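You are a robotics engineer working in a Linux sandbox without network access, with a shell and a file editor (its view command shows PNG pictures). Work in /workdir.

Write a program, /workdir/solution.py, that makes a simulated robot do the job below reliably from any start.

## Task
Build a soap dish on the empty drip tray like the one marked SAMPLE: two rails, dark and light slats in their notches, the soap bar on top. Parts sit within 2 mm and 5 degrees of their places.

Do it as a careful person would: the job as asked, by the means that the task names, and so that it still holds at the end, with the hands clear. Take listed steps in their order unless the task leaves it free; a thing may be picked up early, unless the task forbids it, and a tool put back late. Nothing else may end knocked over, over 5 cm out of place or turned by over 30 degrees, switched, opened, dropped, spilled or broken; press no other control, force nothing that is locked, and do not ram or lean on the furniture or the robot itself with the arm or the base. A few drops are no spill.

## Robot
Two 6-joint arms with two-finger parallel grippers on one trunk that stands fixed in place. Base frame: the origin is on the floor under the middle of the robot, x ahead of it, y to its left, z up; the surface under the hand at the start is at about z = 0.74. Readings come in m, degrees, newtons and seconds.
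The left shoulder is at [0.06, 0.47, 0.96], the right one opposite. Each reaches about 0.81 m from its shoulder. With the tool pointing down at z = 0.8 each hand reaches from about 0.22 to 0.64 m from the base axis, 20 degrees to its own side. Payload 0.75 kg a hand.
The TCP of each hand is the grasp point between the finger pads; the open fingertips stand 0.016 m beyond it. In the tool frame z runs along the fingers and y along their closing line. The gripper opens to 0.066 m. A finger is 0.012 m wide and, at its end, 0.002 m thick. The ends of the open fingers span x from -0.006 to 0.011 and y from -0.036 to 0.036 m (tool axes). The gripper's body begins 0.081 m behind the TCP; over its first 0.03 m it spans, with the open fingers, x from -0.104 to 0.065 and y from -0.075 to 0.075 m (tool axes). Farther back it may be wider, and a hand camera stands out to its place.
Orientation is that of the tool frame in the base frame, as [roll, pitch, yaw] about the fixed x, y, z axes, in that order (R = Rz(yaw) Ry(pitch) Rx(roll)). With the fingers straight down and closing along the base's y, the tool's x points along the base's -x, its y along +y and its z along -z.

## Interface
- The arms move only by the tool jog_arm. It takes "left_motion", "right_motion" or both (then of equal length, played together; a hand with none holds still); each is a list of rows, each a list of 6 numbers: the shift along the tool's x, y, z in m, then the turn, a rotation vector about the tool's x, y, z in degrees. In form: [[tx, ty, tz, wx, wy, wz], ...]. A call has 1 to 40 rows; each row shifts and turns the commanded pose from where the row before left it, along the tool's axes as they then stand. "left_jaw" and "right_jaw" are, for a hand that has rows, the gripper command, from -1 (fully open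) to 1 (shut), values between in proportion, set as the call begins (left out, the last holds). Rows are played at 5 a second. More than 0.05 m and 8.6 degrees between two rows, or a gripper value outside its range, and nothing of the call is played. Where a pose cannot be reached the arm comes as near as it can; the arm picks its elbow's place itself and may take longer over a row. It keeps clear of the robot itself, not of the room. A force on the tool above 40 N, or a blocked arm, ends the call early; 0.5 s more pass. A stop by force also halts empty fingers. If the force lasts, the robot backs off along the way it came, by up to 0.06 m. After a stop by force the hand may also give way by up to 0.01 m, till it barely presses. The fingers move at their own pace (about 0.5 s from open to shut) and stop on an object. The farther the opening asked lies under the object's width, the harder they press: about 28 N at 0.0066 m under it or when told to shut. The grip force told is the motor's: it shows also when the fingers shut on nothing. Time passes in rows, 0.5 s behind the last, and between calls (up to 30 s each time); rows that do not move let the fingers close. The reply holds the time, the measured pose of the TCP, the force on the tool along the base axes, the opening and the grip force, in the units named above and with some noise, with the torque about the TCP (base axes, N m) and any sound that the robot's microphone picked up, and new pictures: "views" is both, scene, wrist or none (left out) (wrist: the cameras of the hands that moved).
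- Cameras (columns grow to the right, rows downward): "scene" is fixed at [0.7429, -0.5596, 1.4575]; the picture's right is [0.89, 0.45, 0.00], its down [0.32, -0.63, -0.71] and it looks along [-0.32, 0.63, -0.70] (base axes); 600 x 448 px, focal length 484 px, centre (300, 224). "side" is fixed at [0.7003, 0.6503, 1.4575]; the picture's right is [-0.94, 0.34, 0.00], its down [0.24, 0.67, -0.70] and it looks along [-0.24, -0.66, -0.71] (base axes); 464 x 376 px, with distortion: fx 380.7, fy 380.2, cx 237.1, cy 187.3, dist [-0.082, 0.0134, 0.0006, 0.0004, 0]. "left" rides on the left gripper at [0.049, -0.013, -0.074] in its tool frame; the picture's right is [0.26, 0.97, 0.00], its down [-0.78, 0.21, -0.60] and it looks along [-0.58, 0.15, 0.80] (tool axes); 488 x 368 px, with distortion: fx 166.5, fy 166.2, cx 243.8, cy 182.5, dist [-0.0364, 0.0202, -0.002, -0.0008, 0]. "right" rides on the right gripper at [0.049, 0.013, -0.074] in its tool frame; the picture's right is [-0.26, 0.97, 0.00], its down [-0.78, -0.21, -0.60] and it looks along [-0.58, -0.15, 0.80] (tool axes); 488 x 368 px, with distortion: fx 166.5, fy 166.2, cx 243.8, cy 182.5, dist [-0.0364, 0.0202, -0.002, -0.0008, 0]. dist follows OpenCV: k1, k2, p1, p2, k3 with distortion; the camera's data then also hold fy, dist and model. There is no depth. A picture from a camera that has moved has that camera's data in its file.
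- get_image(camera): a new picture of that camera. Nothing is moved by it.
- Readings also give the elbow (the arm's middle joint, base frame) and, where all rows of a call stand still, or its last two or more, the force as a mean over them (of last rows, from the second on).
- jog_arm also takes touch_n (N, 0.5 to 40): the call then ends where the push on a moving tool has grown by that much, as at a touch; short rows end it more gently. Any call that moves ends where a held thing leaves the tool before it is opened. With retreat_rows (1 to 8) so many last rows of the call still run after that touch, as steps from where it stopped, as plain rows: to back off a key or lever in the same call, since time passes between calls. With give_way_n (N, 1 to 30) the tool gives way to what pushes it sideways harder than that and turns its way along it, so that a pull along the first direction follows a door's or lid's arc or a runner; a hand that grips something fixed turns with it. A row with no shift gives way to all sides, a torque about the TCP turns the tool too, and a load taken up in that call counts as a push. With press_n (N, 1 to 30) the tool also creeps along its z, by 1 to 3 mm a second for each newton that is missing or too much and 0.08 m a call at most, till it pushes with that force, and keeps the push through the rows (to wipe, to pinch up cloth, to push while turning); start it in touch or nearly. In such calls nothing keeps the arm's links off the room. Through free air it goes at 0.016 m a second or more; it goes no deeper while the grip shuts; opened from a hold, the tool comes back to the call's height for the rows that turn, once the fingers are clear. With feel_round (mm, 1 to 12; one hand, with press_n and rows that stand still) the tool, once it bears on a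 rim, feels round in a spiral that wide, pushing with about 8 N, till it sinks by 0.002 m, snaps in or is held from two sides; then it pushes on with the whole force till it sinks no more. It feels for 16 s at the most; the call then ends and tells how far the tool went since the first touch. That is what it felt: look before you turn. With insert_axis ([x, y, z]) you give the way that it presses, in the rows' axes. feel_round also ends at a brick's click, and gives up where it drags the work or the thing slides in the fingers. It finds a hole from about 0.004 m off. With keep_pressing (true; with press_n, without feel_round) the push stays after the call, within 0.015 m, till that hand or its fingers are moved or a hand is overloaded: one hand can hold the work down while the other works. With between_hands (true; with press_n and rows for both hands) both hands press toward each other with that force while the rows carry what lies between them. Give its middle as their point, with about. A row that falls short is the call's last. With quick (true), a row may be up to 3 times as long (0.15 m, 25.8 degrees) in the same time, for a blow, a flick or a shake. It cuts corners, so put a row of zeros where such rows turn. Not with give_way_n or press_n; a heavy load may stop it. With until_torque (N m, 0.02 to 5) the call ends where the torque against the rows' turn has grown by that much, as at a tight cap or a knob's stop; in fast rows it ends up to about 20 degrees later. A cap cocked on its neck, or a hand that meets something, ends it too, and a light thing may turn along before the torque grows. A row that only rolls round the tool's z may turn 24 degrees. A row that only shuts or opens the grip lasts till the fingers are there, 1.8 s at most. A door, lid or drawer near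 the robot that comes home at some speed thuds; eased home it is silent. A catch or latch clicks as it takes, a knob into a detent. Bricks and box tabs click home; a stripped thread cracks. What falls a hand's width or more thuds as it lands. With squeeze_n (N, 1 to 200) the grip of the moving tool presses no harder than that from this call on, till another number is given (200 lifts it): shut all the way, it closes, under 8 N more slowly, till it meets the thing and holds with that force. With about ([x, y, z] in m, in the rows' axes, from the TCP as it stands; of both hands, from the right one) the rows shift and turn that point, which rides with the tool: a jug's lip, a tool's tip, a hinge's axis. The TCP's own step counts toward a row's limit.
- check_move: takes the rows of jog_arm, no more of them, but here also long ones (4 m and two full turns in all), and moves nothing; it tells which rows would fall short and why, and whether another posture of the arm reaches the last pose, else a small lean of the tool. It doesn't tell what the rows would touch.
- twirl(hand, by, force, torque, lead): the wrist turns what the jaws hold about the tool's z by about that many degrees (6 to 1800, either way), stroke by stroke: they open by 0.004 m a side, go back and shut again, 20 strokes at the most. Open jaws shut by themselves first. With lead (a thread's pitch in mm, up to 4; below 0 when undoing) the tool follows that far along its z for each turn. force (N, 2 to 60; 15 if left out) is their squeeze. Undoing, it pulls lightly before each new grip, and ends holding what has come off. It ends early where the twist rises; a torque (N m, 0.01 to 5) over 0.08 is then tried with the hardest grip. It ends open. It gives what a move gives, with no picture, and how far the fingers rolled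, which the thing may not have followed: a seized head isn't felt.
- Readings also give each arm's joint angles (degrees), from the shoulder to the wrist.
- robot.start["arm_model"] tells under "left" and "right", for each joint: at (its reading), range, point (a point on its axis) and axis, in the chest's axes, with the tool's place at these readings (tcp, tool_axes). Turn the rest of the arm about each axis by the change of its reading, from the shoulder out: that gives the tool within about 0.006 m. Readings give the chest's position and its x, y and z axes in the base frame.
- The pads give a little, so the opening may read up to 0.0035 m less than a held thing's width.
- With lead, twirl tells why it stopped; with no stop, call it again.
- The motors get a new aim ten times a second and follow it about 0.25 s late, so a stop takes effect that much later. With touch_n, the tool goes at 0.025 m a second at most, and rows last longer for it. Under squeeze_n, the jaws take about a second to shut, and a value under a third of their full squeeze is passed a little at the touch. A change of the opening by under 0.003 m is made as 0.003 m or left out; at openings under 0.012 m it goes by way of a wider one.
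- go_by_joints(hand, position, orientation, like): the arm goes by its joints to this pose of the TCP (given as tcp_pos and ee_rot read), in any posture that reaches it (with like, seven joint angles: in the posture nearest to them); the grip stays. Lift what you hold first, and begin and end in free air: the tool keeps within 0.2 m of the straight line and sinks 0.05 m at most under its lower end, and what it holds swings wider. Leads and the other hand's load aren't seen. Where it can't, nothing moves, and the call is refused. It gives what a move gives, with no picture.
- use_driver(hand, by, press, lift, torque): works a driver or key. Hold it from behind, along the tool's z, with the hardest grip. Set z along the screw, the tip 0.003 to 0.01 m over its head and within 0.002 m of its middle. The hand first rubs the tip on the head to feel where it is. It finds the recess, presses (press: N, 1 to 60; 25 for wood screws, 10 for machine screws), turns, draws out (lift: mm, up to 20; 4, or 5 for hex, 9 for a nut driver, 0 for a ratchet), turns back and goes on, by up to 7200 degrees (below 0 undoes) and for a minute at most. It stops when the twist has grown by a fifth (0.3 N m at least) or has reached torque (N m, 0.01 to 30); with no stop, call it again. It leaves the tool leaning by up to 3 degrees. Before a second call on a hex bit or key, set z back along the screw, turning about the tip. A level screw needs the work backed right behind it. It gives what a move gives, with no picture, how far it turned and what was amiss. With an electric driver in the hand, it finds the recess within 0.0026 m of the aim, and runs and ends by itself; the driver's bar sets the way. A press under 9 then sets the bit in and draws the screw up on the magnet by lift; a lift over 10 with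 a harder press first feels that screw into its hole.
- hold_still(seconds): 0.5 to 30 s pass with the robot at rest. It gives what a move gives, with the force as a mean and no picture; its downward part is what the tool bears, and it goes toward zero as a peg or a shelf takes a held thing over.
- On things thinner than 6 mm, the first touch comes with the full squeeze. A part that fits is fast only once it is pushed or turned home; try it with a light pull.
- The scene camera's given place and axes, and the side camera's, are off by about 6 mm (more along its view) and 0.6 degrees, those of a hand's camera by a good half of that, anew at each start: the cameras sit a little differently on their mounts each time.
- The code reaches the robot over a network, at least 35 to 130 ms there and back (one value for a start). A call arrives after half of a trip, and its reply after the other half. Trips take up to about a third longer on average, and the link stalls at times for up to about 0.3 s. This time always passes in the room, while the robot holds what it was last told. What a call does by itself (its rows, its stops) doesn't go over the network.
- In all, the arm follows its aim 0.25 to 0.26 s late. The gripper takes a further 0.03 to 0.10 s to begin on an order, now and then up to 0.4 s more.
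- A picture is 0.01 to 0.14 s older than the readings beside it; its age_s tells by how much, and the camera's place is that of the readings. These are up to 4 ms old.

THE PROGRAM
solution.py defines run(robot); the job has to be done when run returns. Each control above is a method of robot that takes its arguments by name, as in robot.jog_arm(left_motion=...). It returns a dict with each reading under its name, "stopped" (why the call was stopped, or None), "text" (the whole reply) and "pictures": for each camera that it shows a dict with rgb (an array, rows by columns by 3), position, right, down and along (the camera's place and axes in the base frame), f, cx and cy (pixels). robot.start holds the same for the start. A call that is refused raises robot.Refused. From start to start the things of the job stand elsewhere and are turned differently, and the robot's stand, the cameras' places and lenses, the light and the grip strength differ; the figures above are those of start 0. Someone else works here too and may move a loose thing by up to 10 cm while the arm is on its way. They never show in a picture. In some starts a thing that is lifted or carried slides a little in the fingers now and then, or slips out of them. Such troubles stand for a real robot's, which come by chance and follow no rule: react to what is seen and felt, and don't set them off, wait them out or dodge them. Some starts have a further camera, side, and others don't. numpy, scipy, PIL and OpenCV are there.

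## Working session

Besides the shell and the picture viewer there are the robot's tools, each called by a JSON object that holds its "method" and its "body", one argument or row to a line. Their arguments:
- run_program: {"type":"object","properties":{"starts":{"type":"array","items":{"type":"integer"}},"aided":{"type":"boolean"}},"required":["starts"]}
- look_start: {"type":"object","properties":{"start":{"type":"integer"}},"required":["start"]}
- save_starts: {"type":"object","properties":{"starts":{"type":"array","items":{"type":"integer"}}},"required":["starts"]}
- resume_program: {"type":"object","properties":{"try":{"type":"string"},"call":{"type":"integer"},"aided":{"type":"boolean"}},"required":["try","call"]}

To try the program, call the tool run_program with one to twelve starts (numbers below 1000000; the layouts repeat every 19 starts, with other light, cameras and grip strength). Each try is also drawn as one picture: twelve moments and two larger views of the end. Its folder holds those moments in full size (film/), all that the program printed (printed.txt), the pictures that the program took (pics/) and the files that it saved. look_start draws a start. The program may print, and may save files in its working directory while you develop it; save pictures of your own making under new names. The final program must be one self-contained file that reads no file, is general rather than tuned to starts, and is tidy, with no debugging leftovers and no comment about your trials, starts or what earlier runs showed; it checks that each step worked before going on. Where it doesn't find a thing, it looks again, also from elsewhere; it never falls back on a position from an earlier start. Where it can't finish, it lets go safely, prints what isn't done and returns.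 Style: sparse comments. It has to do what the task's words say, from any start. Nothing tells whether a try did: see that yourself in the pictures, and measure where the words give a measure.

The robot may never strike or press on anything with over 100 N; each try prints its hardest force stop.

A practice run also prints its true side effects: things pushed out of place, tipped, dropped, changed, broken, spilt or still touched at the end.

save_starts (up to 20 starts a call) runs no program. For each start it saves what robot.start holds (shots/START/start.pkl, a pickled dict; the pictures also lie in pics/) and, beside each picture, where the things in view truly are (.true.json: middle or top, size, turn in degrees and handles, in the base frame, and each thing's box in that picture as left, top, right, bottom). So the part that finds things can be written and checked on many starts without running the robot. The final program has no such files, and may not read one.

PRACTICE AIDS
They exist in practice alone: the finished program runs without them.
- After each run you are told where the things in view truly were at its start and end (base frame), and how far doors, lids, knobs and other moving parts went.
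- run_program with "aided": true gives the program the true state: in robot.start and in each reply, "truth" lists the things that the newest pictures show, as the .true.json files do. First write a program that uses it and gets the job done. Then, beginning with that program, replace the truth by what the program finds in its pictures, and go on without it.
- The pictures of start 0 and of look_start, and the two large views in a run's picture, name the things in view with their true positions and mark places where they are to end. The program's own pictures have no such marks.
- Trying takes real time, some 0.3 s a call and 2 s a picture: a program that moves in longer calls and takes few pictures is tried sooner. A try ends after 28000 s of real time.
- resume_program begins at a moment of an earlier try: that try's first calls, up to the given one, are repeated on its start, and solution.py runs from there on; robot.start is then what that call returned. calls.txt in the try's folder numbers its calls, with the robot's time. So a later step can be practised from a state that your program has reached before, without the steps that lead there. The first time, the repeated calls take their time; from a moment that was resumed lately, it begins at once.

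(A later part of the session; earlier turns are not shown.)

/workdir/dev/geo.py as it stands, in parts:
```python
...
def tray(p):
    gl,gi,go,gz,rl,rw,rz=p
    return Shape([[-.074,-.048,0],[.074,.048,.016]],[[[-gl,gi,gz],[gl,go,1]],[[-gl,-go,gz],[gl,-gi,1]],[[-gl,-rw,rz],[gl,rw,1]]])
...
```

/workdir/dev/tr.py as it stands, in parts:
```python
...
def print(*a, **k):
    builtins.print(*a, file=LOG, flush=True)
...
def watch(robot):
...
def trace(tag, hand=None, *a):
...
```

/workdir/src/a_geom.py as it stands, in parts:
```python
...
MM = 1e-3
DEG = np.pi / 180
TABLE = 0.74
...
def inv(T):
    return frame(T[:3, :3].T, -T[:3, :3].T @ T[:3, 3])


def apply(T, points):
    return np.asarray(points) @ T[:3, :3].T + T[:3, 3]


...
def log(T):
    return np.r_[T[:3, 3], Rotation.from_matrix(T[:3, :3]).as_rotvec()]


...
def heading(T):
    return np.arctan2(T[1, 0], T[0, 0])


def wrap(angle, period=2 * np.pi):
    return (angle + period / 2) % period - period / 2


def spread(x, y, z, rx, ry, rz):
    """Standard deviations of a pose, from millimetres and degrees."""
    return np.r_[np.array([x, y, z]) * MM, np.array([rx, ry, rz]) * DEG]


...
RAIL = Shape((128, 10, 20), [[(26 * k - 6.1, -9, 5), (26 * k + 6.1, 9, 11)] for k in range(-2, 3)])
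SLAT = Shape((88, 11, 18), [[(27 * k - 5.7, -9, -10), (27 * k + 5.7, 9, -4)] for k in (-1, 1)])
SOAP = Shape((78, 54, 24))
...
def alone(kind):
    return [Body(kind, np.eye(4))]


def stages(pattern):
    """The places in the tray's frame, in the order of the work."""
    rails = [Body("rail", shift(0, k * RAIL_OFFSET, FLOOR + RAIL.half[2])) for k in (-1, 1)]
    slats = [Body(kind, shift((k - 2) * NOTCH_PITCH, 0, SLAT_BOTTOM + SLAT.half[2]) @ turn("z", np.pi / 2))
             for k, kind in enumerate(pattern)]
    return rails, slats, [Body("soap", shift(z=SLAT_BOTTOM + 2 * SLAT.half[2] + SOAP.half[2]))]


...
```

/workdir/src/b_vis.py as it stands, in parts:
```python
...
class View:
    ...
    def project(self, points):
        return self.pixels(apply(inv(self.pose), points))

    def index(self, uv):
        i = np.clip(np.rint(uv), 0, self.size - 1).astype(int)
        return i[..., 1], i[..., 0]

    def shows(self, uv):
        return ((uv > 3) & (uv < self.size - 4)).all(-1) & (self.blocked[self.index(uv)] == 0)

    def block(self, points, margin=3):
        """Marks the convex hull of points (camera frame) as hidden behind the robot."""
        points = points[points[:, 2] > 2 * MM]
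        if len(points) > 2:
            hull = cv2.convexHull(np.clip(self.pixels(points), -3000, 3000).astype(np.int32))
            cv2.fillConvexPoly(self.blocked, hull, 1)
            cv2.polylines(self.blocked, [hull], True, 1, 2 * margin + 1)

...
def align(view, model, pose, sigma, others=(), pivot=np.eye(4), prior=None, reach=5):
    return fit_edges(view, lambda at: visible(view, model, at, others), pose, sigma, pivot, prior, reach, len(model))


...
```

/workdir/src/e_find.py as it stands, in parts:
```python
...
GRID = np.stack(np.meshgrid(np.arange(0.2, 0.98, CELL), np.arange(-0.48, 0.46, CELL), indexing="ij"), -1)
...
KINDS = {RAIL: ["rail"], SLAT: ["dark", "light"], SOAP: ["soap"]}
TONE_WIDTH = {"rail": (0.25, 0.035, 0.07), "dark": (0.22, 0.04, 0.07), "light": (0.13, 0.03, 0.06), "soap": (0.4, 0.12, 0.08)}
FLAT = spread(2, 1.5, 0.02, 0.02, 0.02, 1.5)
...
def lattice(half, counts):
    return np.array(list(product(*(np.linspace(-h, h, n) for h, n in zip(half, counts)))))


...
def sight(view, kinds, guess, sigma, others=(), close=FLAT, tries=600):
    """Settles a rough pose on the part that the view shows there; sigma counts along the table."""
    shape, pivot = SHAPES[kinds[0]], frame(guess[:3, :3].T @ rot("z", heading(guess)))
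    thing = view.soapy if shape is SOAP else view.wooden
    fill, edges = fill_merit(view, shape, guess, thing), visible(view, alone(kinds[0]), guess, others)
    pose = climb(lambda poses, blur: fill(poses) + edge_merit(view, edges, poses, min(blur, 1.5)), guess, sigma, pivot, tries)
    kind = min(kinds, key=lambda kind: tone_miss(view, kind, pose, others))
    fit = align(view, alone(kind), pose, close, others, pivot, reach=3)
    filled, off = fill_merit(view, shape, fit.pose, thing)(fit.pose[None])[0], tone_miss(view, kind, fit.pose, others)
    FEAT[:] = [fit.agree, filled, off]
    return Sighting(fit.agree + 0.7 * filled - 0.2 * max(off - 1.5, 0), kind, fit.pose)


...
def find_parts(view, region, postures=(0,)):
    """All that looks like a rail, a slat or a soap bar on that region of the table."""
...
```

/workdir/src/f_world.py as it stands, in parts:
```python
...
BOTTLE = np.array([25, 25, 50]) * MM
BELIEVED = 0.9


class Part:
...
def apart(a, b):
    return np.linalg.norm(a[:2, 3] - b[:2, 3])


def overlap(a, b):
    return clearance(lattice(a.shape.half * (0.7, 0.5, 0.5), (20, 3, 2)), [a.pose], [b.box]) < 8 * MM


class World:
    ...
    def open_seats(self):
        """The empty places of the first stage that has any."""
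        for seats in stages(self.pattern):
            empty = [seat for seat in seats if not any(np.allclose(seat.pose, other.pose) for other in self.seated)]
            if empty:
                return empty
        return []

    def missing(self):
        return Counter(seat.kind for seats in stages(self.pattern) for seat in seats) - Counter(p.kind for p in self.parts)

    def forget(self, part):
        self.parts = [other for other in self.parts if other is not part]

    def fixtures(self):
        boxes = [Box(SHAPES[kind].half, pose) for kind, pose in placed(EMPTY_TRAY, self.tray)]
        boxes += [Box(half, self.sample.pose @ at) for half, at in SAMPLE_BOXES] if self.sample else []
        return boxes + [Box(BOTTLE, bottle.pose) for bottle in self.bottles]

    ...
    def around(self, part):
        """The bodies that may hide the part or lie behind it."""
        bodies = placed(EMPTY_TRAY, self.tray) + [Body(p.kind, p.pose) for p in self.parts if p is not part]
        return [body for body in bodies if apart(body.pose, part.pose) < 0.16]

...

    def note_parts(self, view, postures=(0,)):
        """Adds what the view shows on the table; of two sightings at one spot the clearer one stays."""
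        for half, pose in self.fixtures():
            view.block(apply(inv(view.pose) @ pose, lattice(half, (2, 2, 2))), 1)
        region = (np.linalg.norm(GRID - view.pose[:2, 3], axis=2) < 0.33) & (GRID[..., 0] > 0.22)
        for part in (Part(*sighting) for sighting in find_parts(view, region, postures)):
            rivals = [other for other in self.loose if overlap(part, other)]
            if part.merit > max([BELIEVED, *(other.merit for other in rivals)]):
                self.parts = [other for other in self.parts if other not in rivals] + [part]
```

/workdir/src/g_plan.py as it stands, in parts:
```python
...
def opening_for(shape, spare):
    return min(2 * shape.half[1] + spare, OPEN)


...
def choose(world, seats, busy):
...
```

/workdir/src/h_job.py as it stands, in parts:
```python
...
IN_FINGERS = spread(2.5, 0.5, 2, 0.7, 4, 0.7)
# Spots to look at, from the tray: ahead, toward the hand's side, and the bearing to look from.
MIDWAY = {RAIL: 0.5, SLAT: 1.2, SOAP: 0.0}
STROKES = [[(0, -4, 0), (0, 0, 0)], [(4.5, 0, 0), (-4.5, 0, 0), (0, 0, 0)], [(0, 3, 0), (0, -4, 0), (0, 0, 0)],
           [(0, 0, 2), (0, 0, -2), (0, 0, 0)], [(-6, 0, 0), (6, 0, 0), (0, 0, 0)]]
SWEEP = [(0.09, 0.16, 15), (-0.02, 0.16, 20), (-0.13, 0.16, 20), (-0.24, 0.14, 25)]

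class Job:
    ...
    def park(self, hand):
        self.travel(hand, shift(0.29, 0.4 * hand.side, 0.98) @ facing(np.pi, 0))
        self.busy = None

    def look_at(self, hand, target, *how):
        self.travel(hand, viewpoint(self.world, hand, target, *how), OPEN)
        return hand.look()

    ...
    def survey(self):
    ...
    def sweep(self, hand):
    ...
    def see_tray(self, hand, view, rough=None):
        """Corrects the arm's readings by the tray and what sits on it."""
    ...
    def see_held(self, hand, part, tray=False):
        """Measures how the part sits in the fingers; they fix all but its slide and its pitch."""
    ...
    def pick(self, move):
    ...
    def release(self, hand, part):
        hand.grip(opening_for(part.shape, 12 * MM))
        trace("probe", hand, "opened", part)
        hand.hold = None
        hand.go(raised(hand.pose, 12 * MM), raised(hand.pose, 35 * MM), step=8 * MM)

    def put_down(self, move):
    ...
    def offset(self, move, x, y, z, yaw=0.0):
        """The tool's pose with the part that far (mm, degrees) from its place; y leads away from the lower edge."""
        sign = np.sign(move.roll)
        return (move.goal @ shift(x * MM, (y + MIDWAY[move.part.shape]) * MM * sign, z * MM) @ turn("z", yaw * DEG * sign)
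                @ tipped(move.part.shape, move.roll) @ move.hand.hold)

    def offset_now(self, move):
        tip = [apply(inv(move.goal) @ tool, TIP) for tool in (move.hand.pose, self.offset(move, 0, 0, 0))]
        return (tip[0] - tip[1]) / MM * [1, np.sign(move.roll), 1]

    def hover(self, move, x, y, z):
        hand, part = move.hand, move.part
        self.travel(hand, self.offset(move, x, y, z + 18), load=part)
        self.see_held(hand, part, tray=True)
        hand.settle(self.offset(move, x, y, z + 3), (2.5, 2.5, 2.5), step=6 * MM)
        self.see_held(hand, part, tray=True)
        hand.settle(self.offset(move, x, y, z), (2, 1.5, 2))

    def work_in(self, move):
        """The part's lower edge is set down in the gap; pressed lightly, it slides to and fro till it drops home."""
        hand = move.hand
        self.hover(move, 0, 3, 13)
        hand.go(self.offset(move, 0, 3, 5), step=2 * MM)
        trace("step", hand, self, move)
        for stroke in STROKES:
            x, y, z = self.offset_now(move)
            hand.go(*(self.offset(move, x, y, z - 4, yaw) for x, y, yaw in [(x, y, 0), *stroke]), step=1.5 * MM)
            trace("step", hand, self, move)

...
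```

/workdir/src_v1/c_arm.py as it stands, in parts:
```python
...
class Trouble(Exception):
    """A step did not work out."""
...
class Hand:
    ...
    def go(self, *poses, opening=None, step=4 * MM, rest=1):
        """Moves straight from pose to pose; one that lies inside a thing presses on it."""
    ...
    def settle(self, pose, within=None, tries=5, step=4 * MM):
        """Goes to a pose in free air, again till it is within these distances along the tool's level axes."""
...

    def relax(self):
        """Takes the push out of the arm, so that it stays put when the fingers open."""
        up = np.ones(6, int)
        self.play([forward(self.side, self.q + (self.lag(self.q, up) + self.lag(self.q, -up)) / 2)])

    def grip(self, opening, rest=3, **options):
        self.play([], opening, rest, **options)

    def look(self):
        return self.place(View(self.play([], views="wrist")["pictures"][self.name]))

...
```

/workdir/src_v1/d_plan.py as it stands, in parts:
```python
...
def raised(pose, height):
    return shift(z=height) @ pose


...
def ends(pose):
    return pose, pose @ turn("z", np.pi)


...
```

```bash
cd /workdir; for r in 021_start10 021_start1 021_start3 021_start4; do echo == $r; sed -n '/^MOVE/,$p' runs/$r/log.txt | grep "^MOVE\|held rail\|shut\|down\|STOP" | sed 's/change .*tip/tip/' | cut -c1-125 | head -n 16; done
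```

```text
== 021_start10
MOVE call 32 t 105 rail [-177.8 -276.1] right cost 2.7 along 0 lean 33 pickroll 0 STAGE [-219.7 -262.1] yaw -60 roll 0.0
  down miss [-0.1  0.6  1. ] F [-3.5 -4.6  4.5] gap 26.0
  shut miss [0.3 0.8 1.2] F [-3.  -3.3  4.7] gap 9.2
  held rail agree 0.79 tip [ 0.1 -0.   4.6] lean 33.5 v017 TRUE [-176. -273.   39.] 12.0 tilt 1 d [-2.3  0.4 -0.2] -0.4
  held rail agree 0.81 tip [0.3 0.2 4.4] lean 33.1 v018 TRUE [-216. -265.   27.] -60.0 tilt 1 d [-2.2  1.3  0.2] -0.3
MOVE call 50 t 139 rail [-216.3 -263.6] left cost 0.2 along -11 lean 38 pickroll -5 SEAT [27.  0.] yaw -90 roll 10.0
  down miss [ 1.  -0.2  0.2] F [  7.1 -19.9  -6.7] gap 26.0
  shut miss [-0.2  0.6 -1.7] F [  6.9 -15.8  -2.1] gap 9.2
  held rail agree 0.73 tip [-11.2   0.1   0.8] lean 38.1 v022 TRUE [-213. -262.   30.] -60.0 tilt 6 d [-0.9  0.7  0.1] -0.1
  held rail agree 0.85 tip [-11.2   0.2   0.7] lean 38.2 v024 TRUE [29.  2. 41.] -90.0 tilt 11 d [-0.2 -1.2 -0.8] 0.4
  held rail agree 0.86 tip [-11.2   0.1   0.6] lean 38.3 v026 TRUE [28.  0. 29.] -90.0 tilt 11 d [ 0.7 -0.8 -0.8] 0.1
  held rail agree 0.83 tip [-11.2   0.2   0.6] lean 38.3 v034 TRUE [29.  0. 43.] -90.0 tilt 10 d [ 0.7 -0.7 -0.7] -0.1
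  held rail agree 0.88 tip [-11.2   0.2   0.6] lean 38.3 v036 TRUE [29.  1. 26.] -90.0 tilt 9 d [ 0.6 -0.7 -0.5] 0.2
  held rail agree 0.96 tip [-49.6 -28.4  41.1] lean 28.9 v045 TRUE [27.  0. 10.] -90.0 tilt 0 d [ 0.3 -0.4  0.6] -0.1
MOVE call 105 t 254 rail [ -94.6 -204.1] right cost 3.1 along 0 lean 15 pickroll 0 STAGE [-123.7 -198.1] yaw -60 roll 0.0
  down miss [-1.3  0.5 -0.6] F [-5.7 -5.1  3.8] gap 26.2
== 021_start1
MOVE call 30 t 105 rail [  10.2 -159.8] right cost 0.0 along -11 lean 38 pickroll 0 SEAT [-27.   -0.2] yaw 90 roll -10.0
  down miss [-0.7 -0.3  0.1] F [-7.1 -6.6  5.2] gap 25.8
  shut miss [-0.4 -0.1  0.2] F [-7.5 -6.   4.4] gap 9.1
  held rail agree 0.76 tip [-11.4   0.3   4.3] lean 37.1 v017 TRUE [   6. -159.   34.] -172.0 tilt 1 d [-0.   0.1 -0.7] 0.2
  held rail agree 0.84 tip [-11.4   0.    4.4] lean 37.0 v019 TRUE [-22.  -3.  40.] -91.0 tilt 10 d [-0.6 -0.3  0.1] 0.2
  held rail agree 0.81 tip [-11.4   0.    4.1] lean 37.3 v021 TRUE [-26.   1.  25.] -91.0 tilt 9 d [ 0.4 -1.   0.1] 0.4
  held rail agree 0.78 tip [-11.3   0.1   4. ] lean 37.0 v029 TRUE [-24.  -2.  41.] -90.0 tilt 9 d [ 0.1 -0.6 -0.3] 0.2
  held rail agree 0.80 tip [-11.3   0.2   3.8] lean 37.1 v031 TRUE [-27.  -1.  25.] -90.0 tilt 9 d [ 0.6 -0.6 -0. ] -0.1
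  held rail agree 0.96 tip [-49.3  -7.6  40.5] lean 29.2 v040 TRUE [-27.   0.  10.] -90.0 tilt 0 d [ 0.2 -0.1  0.1] -0.1
MOVE call 81 t 198 rail [-268.9   69.1] right cost 4.8 along -10 lean 33 pickroll 0 SEAT [27.   0.2] yaw 90 roll -19.0
  down miss [ 0.2 -0.7 -1. ] F [-7.2 -9.1  2.9] gap 25.8
  shut miss [ 0.2 -0.5 -1. ] F [-2.5 -3.6  3. ] gap 9.1
  held rail agree 0.76 tip [-11.5   0.3   2.5] lean 32.4 v043 TRUE [-267.   67.   33.] 111.0 tilt 0 d [ 0.  -0.1 -0.1] 0.3
  held rail agree 0.78 tip [-11.5  -0.1   2.6] lean 32.2 v045 TRUE [25. -2. 36.] 89.0 tilt 18 d [-0.3 -0.   0.4] 0.1
  held rail agree 0.84 tip [-11.4   0.    2.6] lean 32.2 v047 TRUE [26.  0. 26.] 90.0 tilt 19 d [ 0.7 -0.6  0.3] -0.1
  STOP 109 stopped in row 18 (right hand): the force on the tool passed its limit at 40 N (the readings are from after the st
== 021_start3
MOVE call 30 t 102 rail [-129.8 -160.5] right cost 0.2 along -10 lean 42 pickroll 0 SEAT [-27.   0.] yaw 90 roll -10.0
  down miss [-0.8  0.4  0.9] F [ -8.  -11.8   4.5] gap 25.9
  shut miss [0.1 0.8 0.8] F [1.2 2.5 3. ] gap 9.1
  held rail agree 0.92 tip [-11.1   0.    4.2] lean 42.0 v017 TRUE [-131. -164.   31.] -57.0 tilt 1 d [-2.7 -0.3  0. ] 0.3
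  held rail agree 0.82 tip [-11.1  -0.1   4.2] lean 42.1 v019 TRUE [-22.  -4.  38.] 89.0 tilt 10 d [-0.  -0.7 -0.3] 0.5
  held rail agree 0.89 tip [-11.   -0.    4.2] lean 42.1 v021 TRUE [-26.   0.  25.] 90.0 tilt 10 d [-0.2 -0.6 -0.1] -0.1
  held rail agree 0.83 tip [-11.1   0.    4.1] lean 42.1 v029 TRUE [-26.  -2.  40.] 90.0 tilt 9 d [0.2 0.1 0.4] 0.1
  held rail agree 0.89 tip [-11.2  -0.1   4.4] lean 41.9 v031 TRUE [-26.   0.  27.] 90.0 tilt 9 d [-0.4 -0.2  0. ] -0.2
  STOP 75 stopped in row 7 (right hand): the force on the tool passed its limit at 40 N (the readings are from after the stop
MOVE call 99 t 264 rail [-217.4 -128.9] left cost 0.0 along -11 lean 38 pickroll 0 SEAT [-27.   0.] yaw -90 roll 10.0
  down miss [0.8 1.  0.2] F [-8.9 10.8  3.8] gap 25.9
  shut miss [1.  0.7 0.4] F [-7.7  9.2  3.8] gap 9.1
  held rail agree 0.88 tip [-11.7   0.2   4.2] lean 37.3 v045 TRUE [-217. -129.   34.] -96.0 tilt 0 d [-1.5  0.6 -0.4] -1.0
  held rail agree 0.70 tip [-11.6   0.3   3.9] lean 37.5 v047 TRUE [-24.  -4.  44.] -89.0 tilt 9 d [0.1 0.4 0.5] -0.2
  held rail agree 0.68 tip [-11.6   0.3   3.9] lean 37.8 v049 TRUE [-27.  -2.  28.] -89.0 tilt 9 d [-0.2  0.2  0.4] -0.5
  held rail agree 0.63 tip [-11.7  -0.1   3.7] lean 38.6 v057 TRUE [-24.   1.  37.] -90.0 tilt 11 d [-0.3  0.6  0.3] 0.5
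== 021_start4
MOVE call 30 t 101 rail [-97.3  20. ] right cost 0.0 along -11 lean 38 pickroll 0 SEAT [-27.  -0.] yaw 90 roll -10.0
  down miss [0.5 0.1 0.3] F [-10.   -7.2   3.3] gap 25.9
  shut miss [0.7 0.5 0.3] F [-6.6 -5.7  4. ] gap 9.0
  held rail agree 0.71 tip [-10.4   0.    3.7] lean 37.7 v017 TRUE [-97.  18.  31.] 92.0 tilt 1 d [-1.   0.8  0.4] 0.5
  held rail agree 0.79 tip [-10.3  -0.    3.7] lean 37.5 v019 TRUE [-25.  -1.  40.] 90.0 tilt 10 d [-0.4 -0.6  0.7] 0.1
  held rail agree 0.74 tip [-10.2  -0.1   3.6] lean 37.4 v021 TRUE [-26.   1.  26.] 90.0 tilt 10 d [ 0.3 -1.3  0.4] -0.2
  held rail agree 0.82 tip [-9.9  0.   3.1] lean 37.2 v029 TRUE [-26.  -2.  38.] 90.0 tilt 8 d [0.1 0.2 0. ] -0.3
  held rail agree 0.80 tip [-9.9 -0.1  3.1] lean 37.3 v031 TRUE [-25.   0.  26.] 90.0 tilt 8 d [-0.1 -0.3  0.3] 0.1
  STOP 78 stopped in row 18 (right hand): the force on the tool passed its limit at 40 N (the readings are from after the sto
MOVE call 102 t 270 rail [ -53.8 -160.5] right cost 0.0 along -11 lean 38 pickroll 0 SEAT [-27.  -0.] yaw 90 roll -10.0
  down miss [-0.7 -0.4  1. ] F [-5.4 -4.   4.9] gap 25.9
  shut miss [-0.4 -0.1  1.2] F [-4.6 -3.6  5.2] gap 9.0
  held rail agree 0.78 tip [-10.9  -0.    5. ] lean 37.6 v048 TRUE [ -58. -161.   36.] 17.0 tilt 1 d [ 0.5 -1.7 -0.7] -0.7
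  held rail agree 0.77 tip [-10.9   0.    4.9] lean 37.8 v050 TRUE [-27.   0.  39.] 90.0 tilt 11 d [ 0.2 -0.7 -0. ] 0.3
  held rail agree 0.75 tip [-10.9  -0.    4.8] lean 38.6 v052 TRUE [-26.   3.  31.] 90.0 tilt 10 d [ 0.9 -0.7  0. ] 0.2
  held rail agree 0.87 tip [-10.1  -0.    2.3] lean 37.3 v060 TRUE [-30.  -3.  30.] 90.0 tilt 8 d [ 0.8 -0.9  0.6] 0.4
```

```bash
cd /workdir; python - <<'E'
import re
def sub(fn, old, new):
    s=open(fn).read(); assert s.count(old)==1,(fn,old,s.count(old)); open(fn,'w').write(s.replace(old,new))
sub('src/e_find.py','TONE_WIDTH = {"rail": (0.25, 0.035, 0.07), "dark": (0.22, 0.04, 0.07), "light": (0.13, 0.03, 0.06)','TONE_WIDTH = {"rail": (0.2, 0.028, 0.055), "dark": (0.22, 0.04, 0.07), "light": (0.17, 0.04, 0.08)')
sub('src/e_find.py','0.2 * max(off - 1.5, 0)','0.5 * max(off - 1.3, 0)')
sub('src/f_world.py','BELIEVED = 0.9\n','# The merits of a sighting that rule a part out, that do for a part which is missing, and that do by themselves.\nGONE, LIKELY, CERTAIN = 0.1, 0.85, 1.3\n')
sub('src/f_world.py','''    def missing(self):
        return Counter(seat.kind for seats in stages(self.pattern) for seat in seats) - Counter(p.kind for p in self.parts)
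''','''    def needed(self):
        return Counter(seat.kind for seats in stages(self.pattern) for seat in seats)

    def missing(self):
        return self.needed() - Counter(part.kind for part in self.parts)
''')
s=open('src/f_world.py').read()
s=s[:s.index('    def note_parts')]+'''    def note_parts(self, view, postures=(0,)):
        """Brings the loose parts up to date; of two sightings at one spot the clearer one stays."""
        for half, pose in self.fixtures():
            view.block(apply(inv(view.pose) @ pose, lattice(half, (2, 2, 2))), 1)
        for part in self.loose:
            if apart(part.pose, view.pose) < 0.25 and view.shows(view.project(apply(part.pose, part.shape.skin))).mean() > 0.9:
                if sight(view, [part.kind], part.pose, spread(4, 4, 0.02, 0.02, 0.02, 2), self.around(part), tries=200).merit < GONE:
                    self.forget(part)
        region = (np.linalg.norm(GRID - view.pose[:2, 3], axis=2) < 0.33) & (GRID[..., 0] > 0.22)
        for part in (Part(*sighting) for sighting in find_parts(view, region, postures)):
            rivals = [other for other in self.loose if overlap(part, other)]
            if part.merit > max([LIKELY, *(other.merit for other in rivals)]):
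                part.moves = max([0, *(other.moves for other in rivals)])
                self.parts = [other for other in self.parts if other not in rivals] + [part]

    def weed(self):
        """Drops the doubtful sightings of kinds of which there are enough."""
        for part in sorted(self.loose, key=lambda part: part.merit):
            if part.merit < CERTAIN and sum(other.kind == part.kind for other in self.parts) > self.needed()[part.kind]:
                self.forget(part)
'''
open('src/f_world.py','w').write(s)

s=open('src/h_job.py').read()
s=s.replace('''# Spots to look at, from the tray: ahead, toward the hand's side, and the bearing to look from.
MIDWAY = {RAIL: 0.5, SLAT: 1.2, SOAP: 0.0}
STROKES = [[(0, -4, 0), (0, 0, 0)], [(4.5, 0, 0), (-4.5, 0, 0), (0, 0, 0)], [(0, 3, 0), (0, -4, 0), (0, 0, 0)],
           [(0, 0, 2), (0, 0, -2), (0, 0, 0)], [(-6, 0, 0), (6, 0, 0), (0, 0, 0)]]
''','''RESTING = spread(2, 2, 0.2, 0.2, 0.2, 2)
# How far (mm) the lower edge of a tipped part has to stand off its place for the part to be midway in the gap.
MIDWAY = {RAIL: 0.5, SLAT: 1.2, SOAP: 0.0}
# Ways to slide a part over its place: mm along it, mm across it, degrees round it.
STROKES = [[(0, -4, 0), (0, -1, 0)], [(3, -1, 0)], [(-3, -1, 0)], [(0, 3, 0), (0, -4, 0), (0, -1, 0)], [(4.5, -1, 0)], [(-4.5, -1, 0)],
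           [(0, 0, 2), (0, 0, -2), (0, 0, 0)]]
# Spots to look at, from the tray: ahead, toward the hand's side, and the bearing to look from.
''')
a=s.index('    def work_in'); 
s=s[:a]+'''    def slide_home(self, move):
        """The part's lower edge is set down in the gap; pressed lightly, it slides to and fro till it drops."""
        hand = move.hand
        hand.go(self.offset(move, 0, 3, 5), step=2 * MM)
        trace("step", hand, self, move)
        x, y, z = self.offset_now(move)
        for count, stroke in enumerate(STROKES):
            hand.go(*(self.offset(move, x, y, z - 4, yaw) for x, y, yaw in [(x, y, 0), *stroke]), step=1.5 * MM)
            trace("step", hand, self, move)
            x, y, z = self.offset_now(move)
            if z < (5.5 if move.part.shape is RAIL and count >= 2 else 2.3) and abs(y) < 5:
                return True
        return False

    def work_in(self, move):
        hand = move.hand
        for _ in range(3):
            self.hover(move, 0, 3, 13)
            try:
                if self.slide_home(move):
                    return
            except Trouble as trouble:
                trace("stopped", hand, trouble)
                if not hand.holds(move.part.shape):
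                    raise
            hand.go(raised(hand.pose, 20 * MM))
        raise Trouble(f"the {move.part.kind} part does not go into its place")

    def set_soap(self, move):
        hand = move.hand
        self.hover(move, 0, 0, 5)
        for _ in range(4):
            hand.settle(self.offset(move, 0, 0, 2), (0.6, 0.6, 1.5), tries=8)
            trace("step", hand, self, move)
            hand.go(self.offset(move, 0, 0, -2), step=1.5 * MM)
            self.see_held(hand, move.part, tray=True)
            trace("step", hand, self, move)
            x, y, z = self.offset_now(move)
            if np.hypot(x, y) < 0.9 and z < 1.2:
                return

    def misplacement(self, view, part):
        """How far the view shows a seated part out of its place; the soap has less to spare than the parts in gaps."""
        place = self.world.tray @ part.seat.pose
        place = min(ends(place), key=lambda end: abs(wrap(heading(end) - heading(part.pose))))
        sigma = RESTING if part.shape is SOAP else spread(1, 1, 3, 2, 3, 1)
        fit = align(view, alone(part.kind), place, sigma, self.world.around(part), reach=7)
        trace("held", self.busy, view, fit, part)
        tips = part.shape.half * [[1, 0, 1], [-1, 0, 1]]
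        return fit.agree, apply(inv(place) @ fit.pose, tips) - tips

    def see_seated(self, hand, part):
        for bearing in (-40, 35, -15):
            view = self.look_at(hand, (part.pose[:3, 3] + self.world.tray[:3, 3]) / 2, bearing * DEG, 0, 0.08)
            self.see_tray(hand, view)
            agree, off = self.misplacement(view, part)
            trace("seated", hand, agree, (off / MM).ravel())
            if agree > 0.6 and abs(off).max() < 2.5 * MM and part.shape is not SOAP:
                return True
        return part.shape is SOAP

    def carry_out(self, move):
        hand, part = move.hand, move.part
        trace("move", hand, move)
        self.pick(move)
        if not move.seat:
            return self.put_down(move)
        (self.set_soap if part.shape is SOAP else self.work_in)(move)
        self.release(hand, part)
        part.pose, part.seat = move.goal, move.seat
        if not self.see_seated(hand, part):
            part.seat = None
            raise Trouble("not seated")

    def recover(self, move):
        hand, part = move.hand, move.part
        hand.grip(opening_for(part.shape, 16 * MM))
        hand.hold = None
        spot = hand.pose
        hand.go(raised(hand.pose, 30 * MM), step=10 * MM)
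        self.world.forget(part)
        for bearing in (20, -35):
            view = self.look_at(hand, np.r_[spot[:2, 3], TABLE], bearing * DEG, 0, 0.17, 40 * DEG)
            trace("sweep", hand, view)
            self.world.note_parts(view)
        trace("world")

    def build(self):
        troubles = 0
        while self.world.open_seats() and troubles < 4:
            self.world.weed()
            for hand in self.hands:
                if self.world.missing():
                    self.sweep(hand)
                    self.world.weed()
            move = choose(self.world, self.world.open_seats(), self.busy)
            try:
                self.carry_out(move)
            except Trouble as trouble:
                print("TROUBLE", trouble)
                troubles += 1
                self.recover(move)
            trace("state")
'''
open('src/h_job.py','w').write(s)
sub('src/c_arm.py','''    def look(self):''','''    def holds(self, shape):
        self.grip(0, rest=2)
        return abs(self.gap + 1 * MM - 2 * shape.half[1]) < 3 * MM

    def look(self):''')
s=open('src/c_arm.py').read(); a=s.index('    def relax'); b=s.index('    def grip'); open('src/c_arm.py','w').write(s[:a]+s[b:])
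E
cat > dev/x4.py <<'E'


def run(robot):
    robot = watch(robot); PROBE[0] = False
    job = Job(robot); JOB.append(job)
    try:
        job.survey()
        trace('state')
        job.build()
        job.busy and job.park(job.busy)
    except Exception as e:
        import traceback; print('GAVE UP', traceback.format_exc()); builtins.print(repr(e)[:100])
    builtins.print('seated', len(job.world.seated), 't', NOW[0])
E
cat > dev/dg.sh <<'E'
#!/bin/bash
# digest: dg.sh run [pattern]
for r in /workdir/runs/$1_start*; do echo "== ${r##*/}"; grep -a "${2:-^MOVE\|STOP\|TROUBLE\|GAVE\|SOUND\|Error\|Trouble}" $r/log.txt | sed 's/change .*tip/tip/' | cut -c1-${3:-140}; done
E
chmod +x dev/dg.sh; dev/build.sh dev/tr.py dev/x4.py
```

```text
(no output)
```

{"method": "run_program", "body": {
  "starts": [1,3,4,10],
  "aided": true
}}

```text
start 1: the program ran to its end; ended at 626 s after 270 calls; force stops 0; side effects: none; picture: runs/022_start1/film.png
truly, at the start (base frame, m): notched rail middle [0.319, 0.049, 0.75], turned 111.0 degrees; notched rail middle [0.595, -0.181, 0.75], turned -172.0 degrees; dark slat middle [0.351, 0.218, 0.749], turned -147.0 degrees; light slat middle [0.443, 0.03, 0.749], turned -122.0 degrees; dark slat middle [0.588, 0.162, 0.749], turned -107.0 degrees; light slat middle [0.459, 0.203, 0.749], turned 128.0 degrees; dark slat middle [0.368, -0.198, 0.749], turned -75.0 degrees; spearmint soap bar middle [0.416, -0.097, 0.752], turned 15.0 degrees; rosemary scent bottle middle [0.448, -0.355, 0.788], turned -87.0 degrees; spearmint scent bottle middle [0.538, -0.335, 0.788], turned -86.0 degrees; drip tray middle [0.588, -0.02, 0.748], turned -90.0 degrees; eucalyptus scent bottle middle [0.633, -0.365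, 0.788], turned -96.0 degrees
truly, at the end (base frame, m): notched rail middle [0.615, -0.022, 0.758], turned 90.0 degrees; notched rail middle [0.56, -0.022, 0.758], turned -90.0 degrees; dark slat middle [0.587, 0.03, 0.767], turned 0.0 degrees; light slat middle [0.587, 0.004, 0.767], turned 0.0 degrees; dark slat middle [0.588, -0.022, 0.767], turned -180.0 degrees; light slat middle [0.588, -0.048, 0.767], turned -180.0 degrees; dark slat middle [0.587, -0.074, 0.767], turned 0.0 degrees; spearmint soap bar middle [0.586, -0.021, 0.788], turned 90.0 degrees; rosemary scent bottle middle [0.448, -0.355, 0.788], turned -87.0 degrees; spearmint scent bottle middle [0.538, -0.335, 0.788], turned -86.0 degrees; eucalyptus scent bottle middle [0.633, -0.365, 0.788], turned -96.0 degrees
seated 8 t 625.6

start 3: the program ran to its end; ended at 870 s after 326 calls; force stops 0; side effects: none; picture: runs/022_start3/film.png
truly, at the start (base frame, m): notched rail middle [0.456, -0.133, 0.75], turned -57.0 degrees; notched rail middle [0.369, -0.101, 0.75], turned -96.0 degrees; dark slat middle [0.329, 0.183, 0.749], turned 93.0 degrees; light slat middle [0.694, 0.216, 0.749], turned -126.0 degrees; dark slat middle [0.431, 0.083, 0.749], turned -111.0 degrees; light slat middle [0.579, -0.199, 0.749], turned -52.0 degrees; dark slat middle [0.304, 0.009, 0.749], turned -39.0 degrees; spearmint soap bar middle [0.555, 0.251, 0.752], turned 152.0 degrees; drip tray middle [0.588, 0.03, 0.748], turned -90.0 degrees; rosemary scent bottle middle [0.448, -0.305, 0.788], turned -87.0 degrees; spearmint scent bottle middle [0.538, -0.285, 0.788], turned -86.0 degrees
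truly, at the end (base frame, m): notched rail middle [0.561, 0.031, 0.758], turned 90.0 degrees; notched rail middle [0.615, 0.031, 0.758], turned -90.0 degrees; dark slat middle [0.588, 0.031, 0.767], turned 0.0 degrees; light slat middle [0.587, 0.058, 0.769], turned -180.0 degrees; dark slat middle [0.587, 0.083, 0.769], turned 0.0 degrees; light slat middle [0.588, 0.005, 0.767], turned 0.0 degrees; dark slat middle [0.588, -0.021, 0.767], turned -179.0 degrees; spearmint soap bar middle [0.555, 0.251, 0.752], turned 152.0 degrees; rosemary scent bottle middle [0.448, -0.305, 0.788], turned -87.0 degrees; spearmint scent bottle middle [0.538, -0.285, 0.788], turned -86.0 degrees; drip tray middle [0.588, 0.031, 0.748], turned -90.0 degrees; eucalyptus scent bottle middle [0.633, -0.315, 0.788], turned -96.0 degrees
Trouble('no dark part is in sight')
seated 6 t 869.9

start 4: the program ran to its end; ended at 662 s after 253 calls; force stops 0; side effects: none; picture: runs/022_start4/film.png
truly, at the start (base frame, m): notched rail middle [0.534, -0.178, 0.75], turned 17.0 degrees; notched rail middle [0.49, -0.002, 0.75], turned 92.0 degrees; dark slat middle [0.355, 0.06, 0.749], turned -10.0 degrees; light slat middle [0.428, 0.159, 0.749], turned -88.0 degrees; dark slat middle [0.351, 0.228, 0.749], turned 45.0 degrees; light slat middle [0.517, 0.216, 0.749], turned 20.0 degrees; dark slat middle [0.314, -0.117, 0.749], turned 66.0 degrees; spearmint soap bar middle [0.516, 0.136, 0.752], turned 143.0 degrees; rosemary scent bottle middle [0.448, -0.355, 0.788], turned -87.0 degrees; spearmint scent bottle middle [0.538, -0.335, 0.788], turned -86.0 degrees; drip tray middle [0.588, -0.02, 0.748], turned -90.0 degrees; eucalyptus scent bottle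 middle [0.633, -0.365, 0.788], turned -96.0 degrees
truly, at the end (base frame, m): notched rail middle [0.615, -0.019, 0.758], turned 90.0 degrees; notched rail middle [0.561, -0.019, 0.758], turned 90.0 degrees; dark slat middle [0.588, -0.019, 0.767], turned 0.0 degrees; light slat middle [0.588, 0.007, 0.767], turned 0.0 degrees; dark slat middle [0.588, 0.033, 0.767], turned 0.0 degrees; light slat middle [0.415, 0.119, 0.749], turned 60.0 degrees; dark slat middle [0.588, -0.071, 0.767], turned -180.0 degrees; spearmint soap bar middle [0.516, 0.136, 0.752], turned 143.0 degrees; rosemary scent bottle middle [0.448, -0.355, 0.788], turned -87.0 degrees; spearmint scent bottle middle [0.538, -0.335, 0.788], turned -86.0 degrees; eucalyptus scent bottle middle [0.633, -0.365, 0.788], turned -96.0 degrees
seated 6 t 662.2

start 10: the program ran to its end; ended at 650 s after 260 calls; force stops 0; side effects: none; picture: runs/022_start10/film.png
truly, at the start (base frame, m): notched rail middle [0.413, -0.196, 0.75], turned 12.0 degrees; notched rail middle [0.495, -0.125, 0.75], turned 19.0 degrees; dark slat middle [0.286, 0.168, 0.749], turned -140.0 degrees; light slat middle [0.535, 0.298, 0.749], turned -156.0 degrees; dark slat middle [0.434, 0.002, 0.749], turned -81.0 degrees; light slat middle [0.335, 0.045, 0.749], turned 48.0 degrees; dark slat middle [0.405, 0.144, 0.749], turned -81.0 degrees; spearmint soap bar middle [0.664, 0.319, 0.752], turned 3.0 degrees; rosemary scent bottle middle [0.448, -0.255, 0.788], turned -87.0 degrees; drip tray middle [0.588, 0.08, 0.748], turned -90.0 degrees; spearmint scent bottle middle [0.538, -0.235, 0.788], turned -86.0 degrees
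truly, at the end (base frame, m): notched rail middle [0.614, 0.08, 0.758], turned -90.0 degrees; notched rail middle [0.56, 0.08, 0.758], turned -90.0 degrees; dark slat middle [0.587, 0.028, 0.767], turned 0.0 degrees; light slat middle [0.535, 0.298, 0.749], turned -156.0 degrees; dark slat middle [0.587, 0.08, 0.767], turned 0.0 degrees; light slat middle [0.586, 0.054, 0.767], turned 180.0 degrees; dark slat middle [0.587, 0.132, 0.767], turned 0.0 degrees; spearmint soap bar middle [0.664, 0.319, 0.752], turned 3.0 degrees; rosemary scent bottle middle [0.448, -0.255, 0.788], turned -87.0 degrees; spearmint scent bottle middle [0.538, -0.235, 0.788], turned -86.0 degrees; eucalyptus scent bottle middle [0.633, -0.265, 0.788], turned -96.0 degrees
seated 6 t 650.0
```

```bash
cd /workdir; dev/dg.sh 022 "^MOVE\|STOP\|TROUBLE\|GAVE\|SOUND\|Error\|Trouble\|^seated" 130 | grep -v "^seated.*0.9. \[" ; sed -n '/^MOVE.*soap.*SEAT/,$p' runs/022_start1/log.txt | cut -c1-170 | sed 's/change .*tip/tip/'
```

```text
== 022_start1
MOVE call 30 t 101 rail [  10.3 -159.7] right cost 0.0 along -11 lean 38 pickroll 0 SEAT [-27.   -0.2] yaw 90 roll -10.0
seated right 0.840957885869645 [ 0.2 -0.2  0.6  0.2  0.3  0.2]
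MOVE call 55 t 151 rail [-268.    71.4] right cost 4.8 along -10 lean 33 pickroll 0 SEAT [27.   0.2] yaw 90 roll -19.0
seated right 0.9674903194053298 [-0.4 -1.   0.4 -0.4 -0.5 -0.1]
MOVE call 79 t 192 dark [-216.9 -179.9] right cost 0.0 along 2 lean 38 pickroll 0 SEAT [  0.5 -52. ] yaw 0 roll 10.0
seated right 0.9291553133514986 [-0.1  0.  -2.4 -0.1  0.  -1.9]
MOVE call 102 t 241 dark [-239.   236.4] left cost 0.0 along 2 lean 38 pickroll 0 SEAT [-0.4 52. ] yaw 0 roll -10.0
seated left 0.9494117647058822 [ 0.1 -0.6 -0.4  0.1 -0.4 -0.1]
MOVE call 126 t 295 light [-143.9   52.8] left cost 0.0 along 2 lean 38 pickroll 0 SEAT [-0.2 26. ] yaw 0 roll -10.0
seated left 0.9492385786802032 [-0.3  0.3 -0.2 -0.3  0.5 -0.3]
MOVE call 151 t 346 dark [ -0.4 182.6] left cost 2.7 along 0 lean 33 pickroll -5 STAGE [-111.8  110.5] yaw 30 roll 0.0
TROUBLE the dark part is not where it was seen
MOVE call 161 t 378 light [-130.4  222. ] left cost 2.9 along 0 lean 33 pickroll 0 STAGE [-175.8  174.5] yaw 60 roll 0.0
MOVE call 177 t 411 light [-175.5  175.8] right cost 0.4 along 2 lean 42 pickroll 5 SEAT [  0.2 -26. ] yaw 0 roll 10.0
seated right 0.9315245478036176 [-0.  -0.6  0.  -0.  -0.6  0.1]
MOVE call 198 t 462 dark [ 59.5 256.4] left cost 5.0 along 0 lean 15 pickroll 15 STAGE [-111.8  110.5] yaw 30 roll 0.0
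MOVE call 214 t 494 dark [-109.4  110. ] right cost 0.0 along 2 lean 38 pickroll 0 SEAT [ 0. -0.] yaw 0 roll 10.0
seated right 0.9339080459770114 [ 0.4 -0.4 -0.   0.4 -0.3 -0.1]
MOVE call 236 t 545 soap [-170.6  -79.9] right cost 0.0 along 0 lean 38 pickroll 0 SEAT [ 0. -0.] yaw 90 roll -7.6
seated right 0.875784190715182 [ 0.6  1.6 -0.   0.6  1.9  0. ]
seated right 0.7295918367346939 [0.7 1.  0.  0.7 1.5 0. ]
seated right 0.688212927756654 [-1.7  1.6  0.  -1.7  1.7 -0. ]
== 022_start10
MOVE call 32 t 103 rail [-177.7 -276.4] right cost 2.7 along 0 lean 33 pickroll 0 STAGE [-219.7 -262.1] yaw -60 roll 0.0
MOVE call 49 t 136 rail [-219.4 -262.9] left cost 0.2 along -11 lean 38 pickroll -5 SEAT [27.  0.] yaw -90 roll 10.0
seated left 0.9398152376251235 [-0.   0.7  0.7 -0.   0.1  0.7]
MOVE call 73 t 201 rail [ -94.  -205.2] right cost 3.1 along 0 lean 27 pickroll 5 STAGE [-123.7 -198.1] yaw -30 roll 0.0
MOVE call 88 t 235 rail [-122.2 -197.9] left cost 0.2 along -11 lean 38 pickroll 5 SEAT [-27.  -0.] yaw -90 roll 10.0
seated left 0.9513010497020533 [-0.6 -0.1  0.8 -0.6 -0.3  1.2]
MOVE call 111 t 291 light [-54.5 219.9] left cost 0.0 along 2 lean 38 pickroll 0 SEAT [  0. -26.] yaw 0 roll -10.0
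TROUBLE the light part is not where it was seen
MOVE call 124 t 326 light [-252.6  -32.2] left cost 0.0 along 2 lean 38 pickroll 0 SEAT [  0. -26.] yaw 0 roll -10.0
seated left 0.9863013698630136 [-0.4 -0.7  0.2 -0.4 -0.5 -0.6]
MOVE call 145 t 376 dark [-301.1   91.8] left cost 0.0 along 2 lean 38 pickroll 0 SEAT [  0.1 -52. ] yaw 0 roll -10.0
seated left 0.9127182044887778 [ 0.3 -0.3 -0.6  0.3 -0.4 -0.4]
MOVE call 168 t 427 dark [-154.8  -78. ] left cost 0.0 along 2 lean 38 pickroll 0 SEAT [-0. -0.] yaw 0 roll -10.0
seated left 0.908291457286432 [ 0.  -0.4 -0.3  0.  -0.2 -0.2]
MOVE call 192 t 478 dark [-184.9   64.9] left cost 0.0 along 2 lean 38 pickroll 0 SEAT [-0.1 52. ] yaw 0 roll -10.0
seated left 0.9475000000000001 [ 0.4 -0.2 -1.2  0.4 -0.4 -1.4]
MOVE call 223 t 540 light [-55.3 217. ] left cost 0.0 along 2 lean 38 pickroll 0 SEAT [-0. 26.] yaw 0 roll -10.0
TROUBLE the light part is not where it was seen
MOVE call 235 t 573 light [-53.8 217. ] left cost 0.0 along 2 lean 38 pickroll 0 SEAT [-0. 26.] yaw 0 roll -10.0
TROUBLE the light part is not where it was seen
MOVE call 247 t 608 light [-53.8 216.9] left cost 0.0 along 2 lean 38 pickroll 0 SEAT [-0. 26.] yaw 0 roll -10.0
TROUBLE the light part is not where it was seen
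== 022_start3
MOVE call 30 t 100 rail [-219.6 -134.1] right cost 0.2 along -10 lean 42 pickroll 0 SEAT [-27.   0.] yaw 90 roll -10.0
TROUBLE the rail part is not where it was seen
MOVE call 41 t 153 rail [-131.  -160.3] right cost 0.2 along -10 lean 42 pickroll 0 SEAT [-27.   0.] yaw 90 roll -10.0
seated right 0.9685846110778289 [-0.2  0.1 -0.1 -0.2  0.5 -0.5]
MOVE call 68 t 207 rail [-218.1 -128. ] left cost 3.0 along -11 lean 38 pickroll 0 SEAT [27. -0.] yaw -90 roll 16.0
seated left 0.9115702565017605 [-0.4  0.1  0.3 -0.4 -0.2 -0.7]
MOVE call 97 t 261 dark [-258.5  152.6] left cost 0.0 along 2 lean 38 pickroll 0 SEAT [0. 0.] yaw -0 roll -10.0
seated left 0.9597560975609755 [ 0.4 -0.6 -1.7  0.4 -0.8 -1.2]
MOVE call 120 t 312 dark [-156.1   50.9] left cost 0.0 along 2 lean 38 pickroll 0 SEAT [ 0.1 52. ] yaw -0 roll -10.0
seated left 0.523943661971831 [ 0.   0.5 -1.1  0.   0.4 -0.7]
seated left 0.17774936061381072 [-0.  -0.3 -0.4 -0.  -0.6 -0.2]
seated left 0.5204216073781291 [0.2 0.3 0.8 0.2 0.  1. ]
TROUBLE not seated
MOVE call 173 t 473 dark [-283.1  -18.6] right cost 0.0 along 2 lean 38 pickroll 0 SEAT [ -0.1 -52. ] yaw -0 roll 10.0
seated right 0.9926470588235291 [ 0.5  0.6 -0.6  0.5  0.8 -0.4]
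MOVE call 214 t 588 light [  -8.6 -228.6] right cost 0.8 along -5 lean 38 pickroll 0 SEAT [ -0. -26.] yaw -0 roll 10.0
seated right 0.9526813880126183 [ 0.  -0.1  1.6  0.1 -0.6 -0.6]
MOVE call 286 t 759 light [106.5 185.8] left cost 7.1 along 2 lean 27 pickroll 28 SEAT [ 0. 26.] yaw -0 roll -10.0
seated left 0.607977991746905 [ 0.1  0.9 -2.1  0.1  0.9 -2. ]
GAVE UP Traceback (most recent call last):
    raise Trouble(f"no {seats[0].kind} part is in sight")
<run_path>.Trouble: no dark part is in sight
== 022_start4
MOVE call 30 t 98 rail [-98.3  21. ] right cost 0.0 along -11 lean 38 pickroll 0 SEAT [-27.  -0.] yaw 90 roll -10.0
seated right 0.8931838688984801 [ 0.4 -0.1  0.7  0.4  0.2  0.5]
MOVE call 51 t 140 rail [ -52.3 -157.3] right cost 5.2 along -11 lean 38 pickroll 0 SEAT [27.  0.] yaw 90 roll -20.5
seated right 0.9634271369946424 [-0.5  0.2  0.6 -0.5  0.2 -0.2]
MOVE call 76 t 195 dark [-271.6  -93. ] right cost 0.0 along 2 lean 38 pickroll 0 SEAT [  0. -52.] yaw 0 roll 10.0
seated right 0.9350000000000002 [-0.3  0.5 -2.5 -0.3  0.4 -1.7]
MOVE call 100 t 250 dark [-239.9  249.4] left cost 0.0 along 2 lean 38 pickroll 0 SEAT [-0. 52.] yaw 0 roll -10.0
seated left 0.9671574178935447 [ 0.1 -0.6 -0.8  0.1 -0.5 -0.7]
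MOVE call 126 t 305 light [-161.4  180.3] left cost 0.2 along 2 lean 42 pickroll 0 SEAT [-0. 26.] yaw 0 roll -10.0
seated left 0.9318541996830428 [-0.5 -0.1  0.5 -0.5  0.3 -0.2]
MOVE call 148 t 353 dark [-232.    82.3] left cost 2.7 along 0 lean 27 pickroll 0 STAGE [-237.3   78. ] yaw -60 roll 0.0
MOVE call 167 t 389 dark [-237.5   77.7] right cost 0.0 along 2 lean 38 pickroll 0 SEAT [-0. -0.] yaw 0 roll 10.0
seated right 0.9544303797468353 [ 0.   0.5 -0.8  0.   0.3 -0.6]
MOVE call 189 t 442 light [-72.4 238.6] left cost 2.9 along -16 lean 33 pickroll 0 STAGE [-173.3  142. ] yaw 60 roll 0.0
MOVE call 205 t 475 light [-172.3  142.2] right cost 0.2 along 2 lean 38 pickroll -5 SEAT [  0. -26.] yaw 0 roll 10.0
TROUBLE the light part is not where it was seen
MOVE call 219 t 527 light [-172.4  138.7] right cost 0.2 along 2 lean 38 pickroll -5 SEAT [  0. -26.] yaw 0 roll 10.0
TROUBLE the light part is not where it was seen
MOVE call 230 t 570 light [-172.6  138.6] right cost 0.2 along 2 lean 38 pickroll -5 SEAT [  0. -26.] yaw 0 roll 10.0
TROUBLE the light part is not where it was seen
MOVE call 241 t 614 light [-172.8  138.5] right cost 0.2 along 2 lean 38 pickroll -5 SEAT [  0. -26.] yaw 0 roll 10.0
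TROUBLE the light part is not where it was seen
MOVE call 236 t 545 soap [-170.6  -79.9] right cost 0.0 along 0 lean 38 pickroll 0 SEAT [ 0. -0.] yaw 90 roll -7.6
  part soap soap merit 1.59 [0.92, 0.95, 0.59] tip [ 1.1  0.5 46.2] lean 38.0 v089 TRUE [-171.  -76.    4.] 15.0 tilt 0 d [0.  0.1 
  part soap soap merit 1.54 [0.88, 0.95, 0.66] tip [-0.6  1.6 18.6] lean 38.0 v090 TRUE [-171.  -76.    4.] 15.0 tilt 0 d [-0.9 -0.
  down miss [-0.4  1.2  0.8] F [-3.8 -8.   4.9] gap 66.1
  shut miss [-0.3  1.6  0.9] F [-3.5 -5.4  4.1] gap 53.2
  held soap agree 0.96 tip [0.2 0.1 1.8] lean 37.6 v091 TRUE [-172.  -74.   38.] 15.0 tilt 1 d [-0.2 -0.3 -0. ] -0.2
  tray right agree 0.85 inn [ 0.5  0.3 -1.1  0.2 -0.5 -0.1] err [ 0.2 -0.   0.7 -0.3  0.8 -6. ] [-7.6  3.3  5.1] 0.17 v092
  held soap agree 0.80 tip [0.5 0.2 1.4] lean 37.6 v093 TRUE [-3. -2. 62.] 90.0 tilt 7 d [-0.1 -0.4 -1. ] -0.3
  tray right agree 0.84 inn [-0.3 -0.2  0.2  0.2 -0.4 -0. ] err [ 0.2 -0.   0.8 -0.5  0.7 -6. ] [-8.   3.8  5.2] 0.17 v094
  held soap agree 0.88 tip [0.5 0.1 1.3] lean 37.4 v095 TRUE [-2.  1. 54.] 90.0 tilt 7 d [-0.1 -0.5 -0.7] -0.1
  step [ 0.1 -0.   1.5] F [20.6 11.6 -5.9] 
  tray right agree 0.82 inn [ 0.1  0.1 -0.3  0.  -0.4  0. ] err [ 0.2 -0.   0.8 -0.6  0.7 -6. ] [-8.1  3.9  5.4] 0.17 v096
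  held soap agree 0.89 tip [0.5 0.1 1.1] lean 37.3 v097 TRUE [-2.  0. 43.] 90.0 tilt 8 d [-0.3  0.5  0.1] -0.2
  step [ 0.5 -0.5 -0.4] F [-8.  -4.5  3.1] 
  tray right agree 0.79 inn [-0.6  0.3 -1.3 -0.4 -0.2 -0.1] err [ 0.2 -0.   0.7 -0.5  0.7 -6. ] [-7.8  4.   6.1] 0.17 v098
  held soap agree 0.88 tip [-65.9   8.7  65.8] lean 30.3 v099 TRUE [-1.  0. 40.] 90.0 tilt 0 d [-0.7  0.6  0. ] -0.2
seated right 0.875784190715182 [ 0.6  1.6 -0.   0.6  1.9  0. ]
  tray right agree 0.80 inn [-0.2 -1.5  2.9 -0.4 -0.3  0.3] err [ 0.1  0.2  0.7 -0.1  0.9 -6.1] [-8.6  5.9  6. ] 0.14 v100
  held soap agree 0.73 tip [-6.6 47.5 23.7] lean 3.3 v101 TRUE [-1.  0. 40.] 90.0 tilt 0 d [-0.3  0.7  0. ] -0.3
seated right 0.7295918367346939 [0.7 1.  0.  0.7 1.5 0. ]
  tray right agree 0.82 inn [ 1.   1.5 -1.3 -0.2 -0.3  0.1] err [-0.   0.2  0.7 -0.1  0.7 -6.2] [-8.3  5.9  7.4] 0.11 v102
  held soap agree 0.69 tip [-37.9  22.8  31.2] lean 26.0 v103 TRUE [-1.  0. 40.] 90.0 tilt 0 d [-0.7 -1.7  0. ] -0.1
seated right 0.688212927756654 [-1.7  1.6  0.  -1.7  1.7 -0. ]
```

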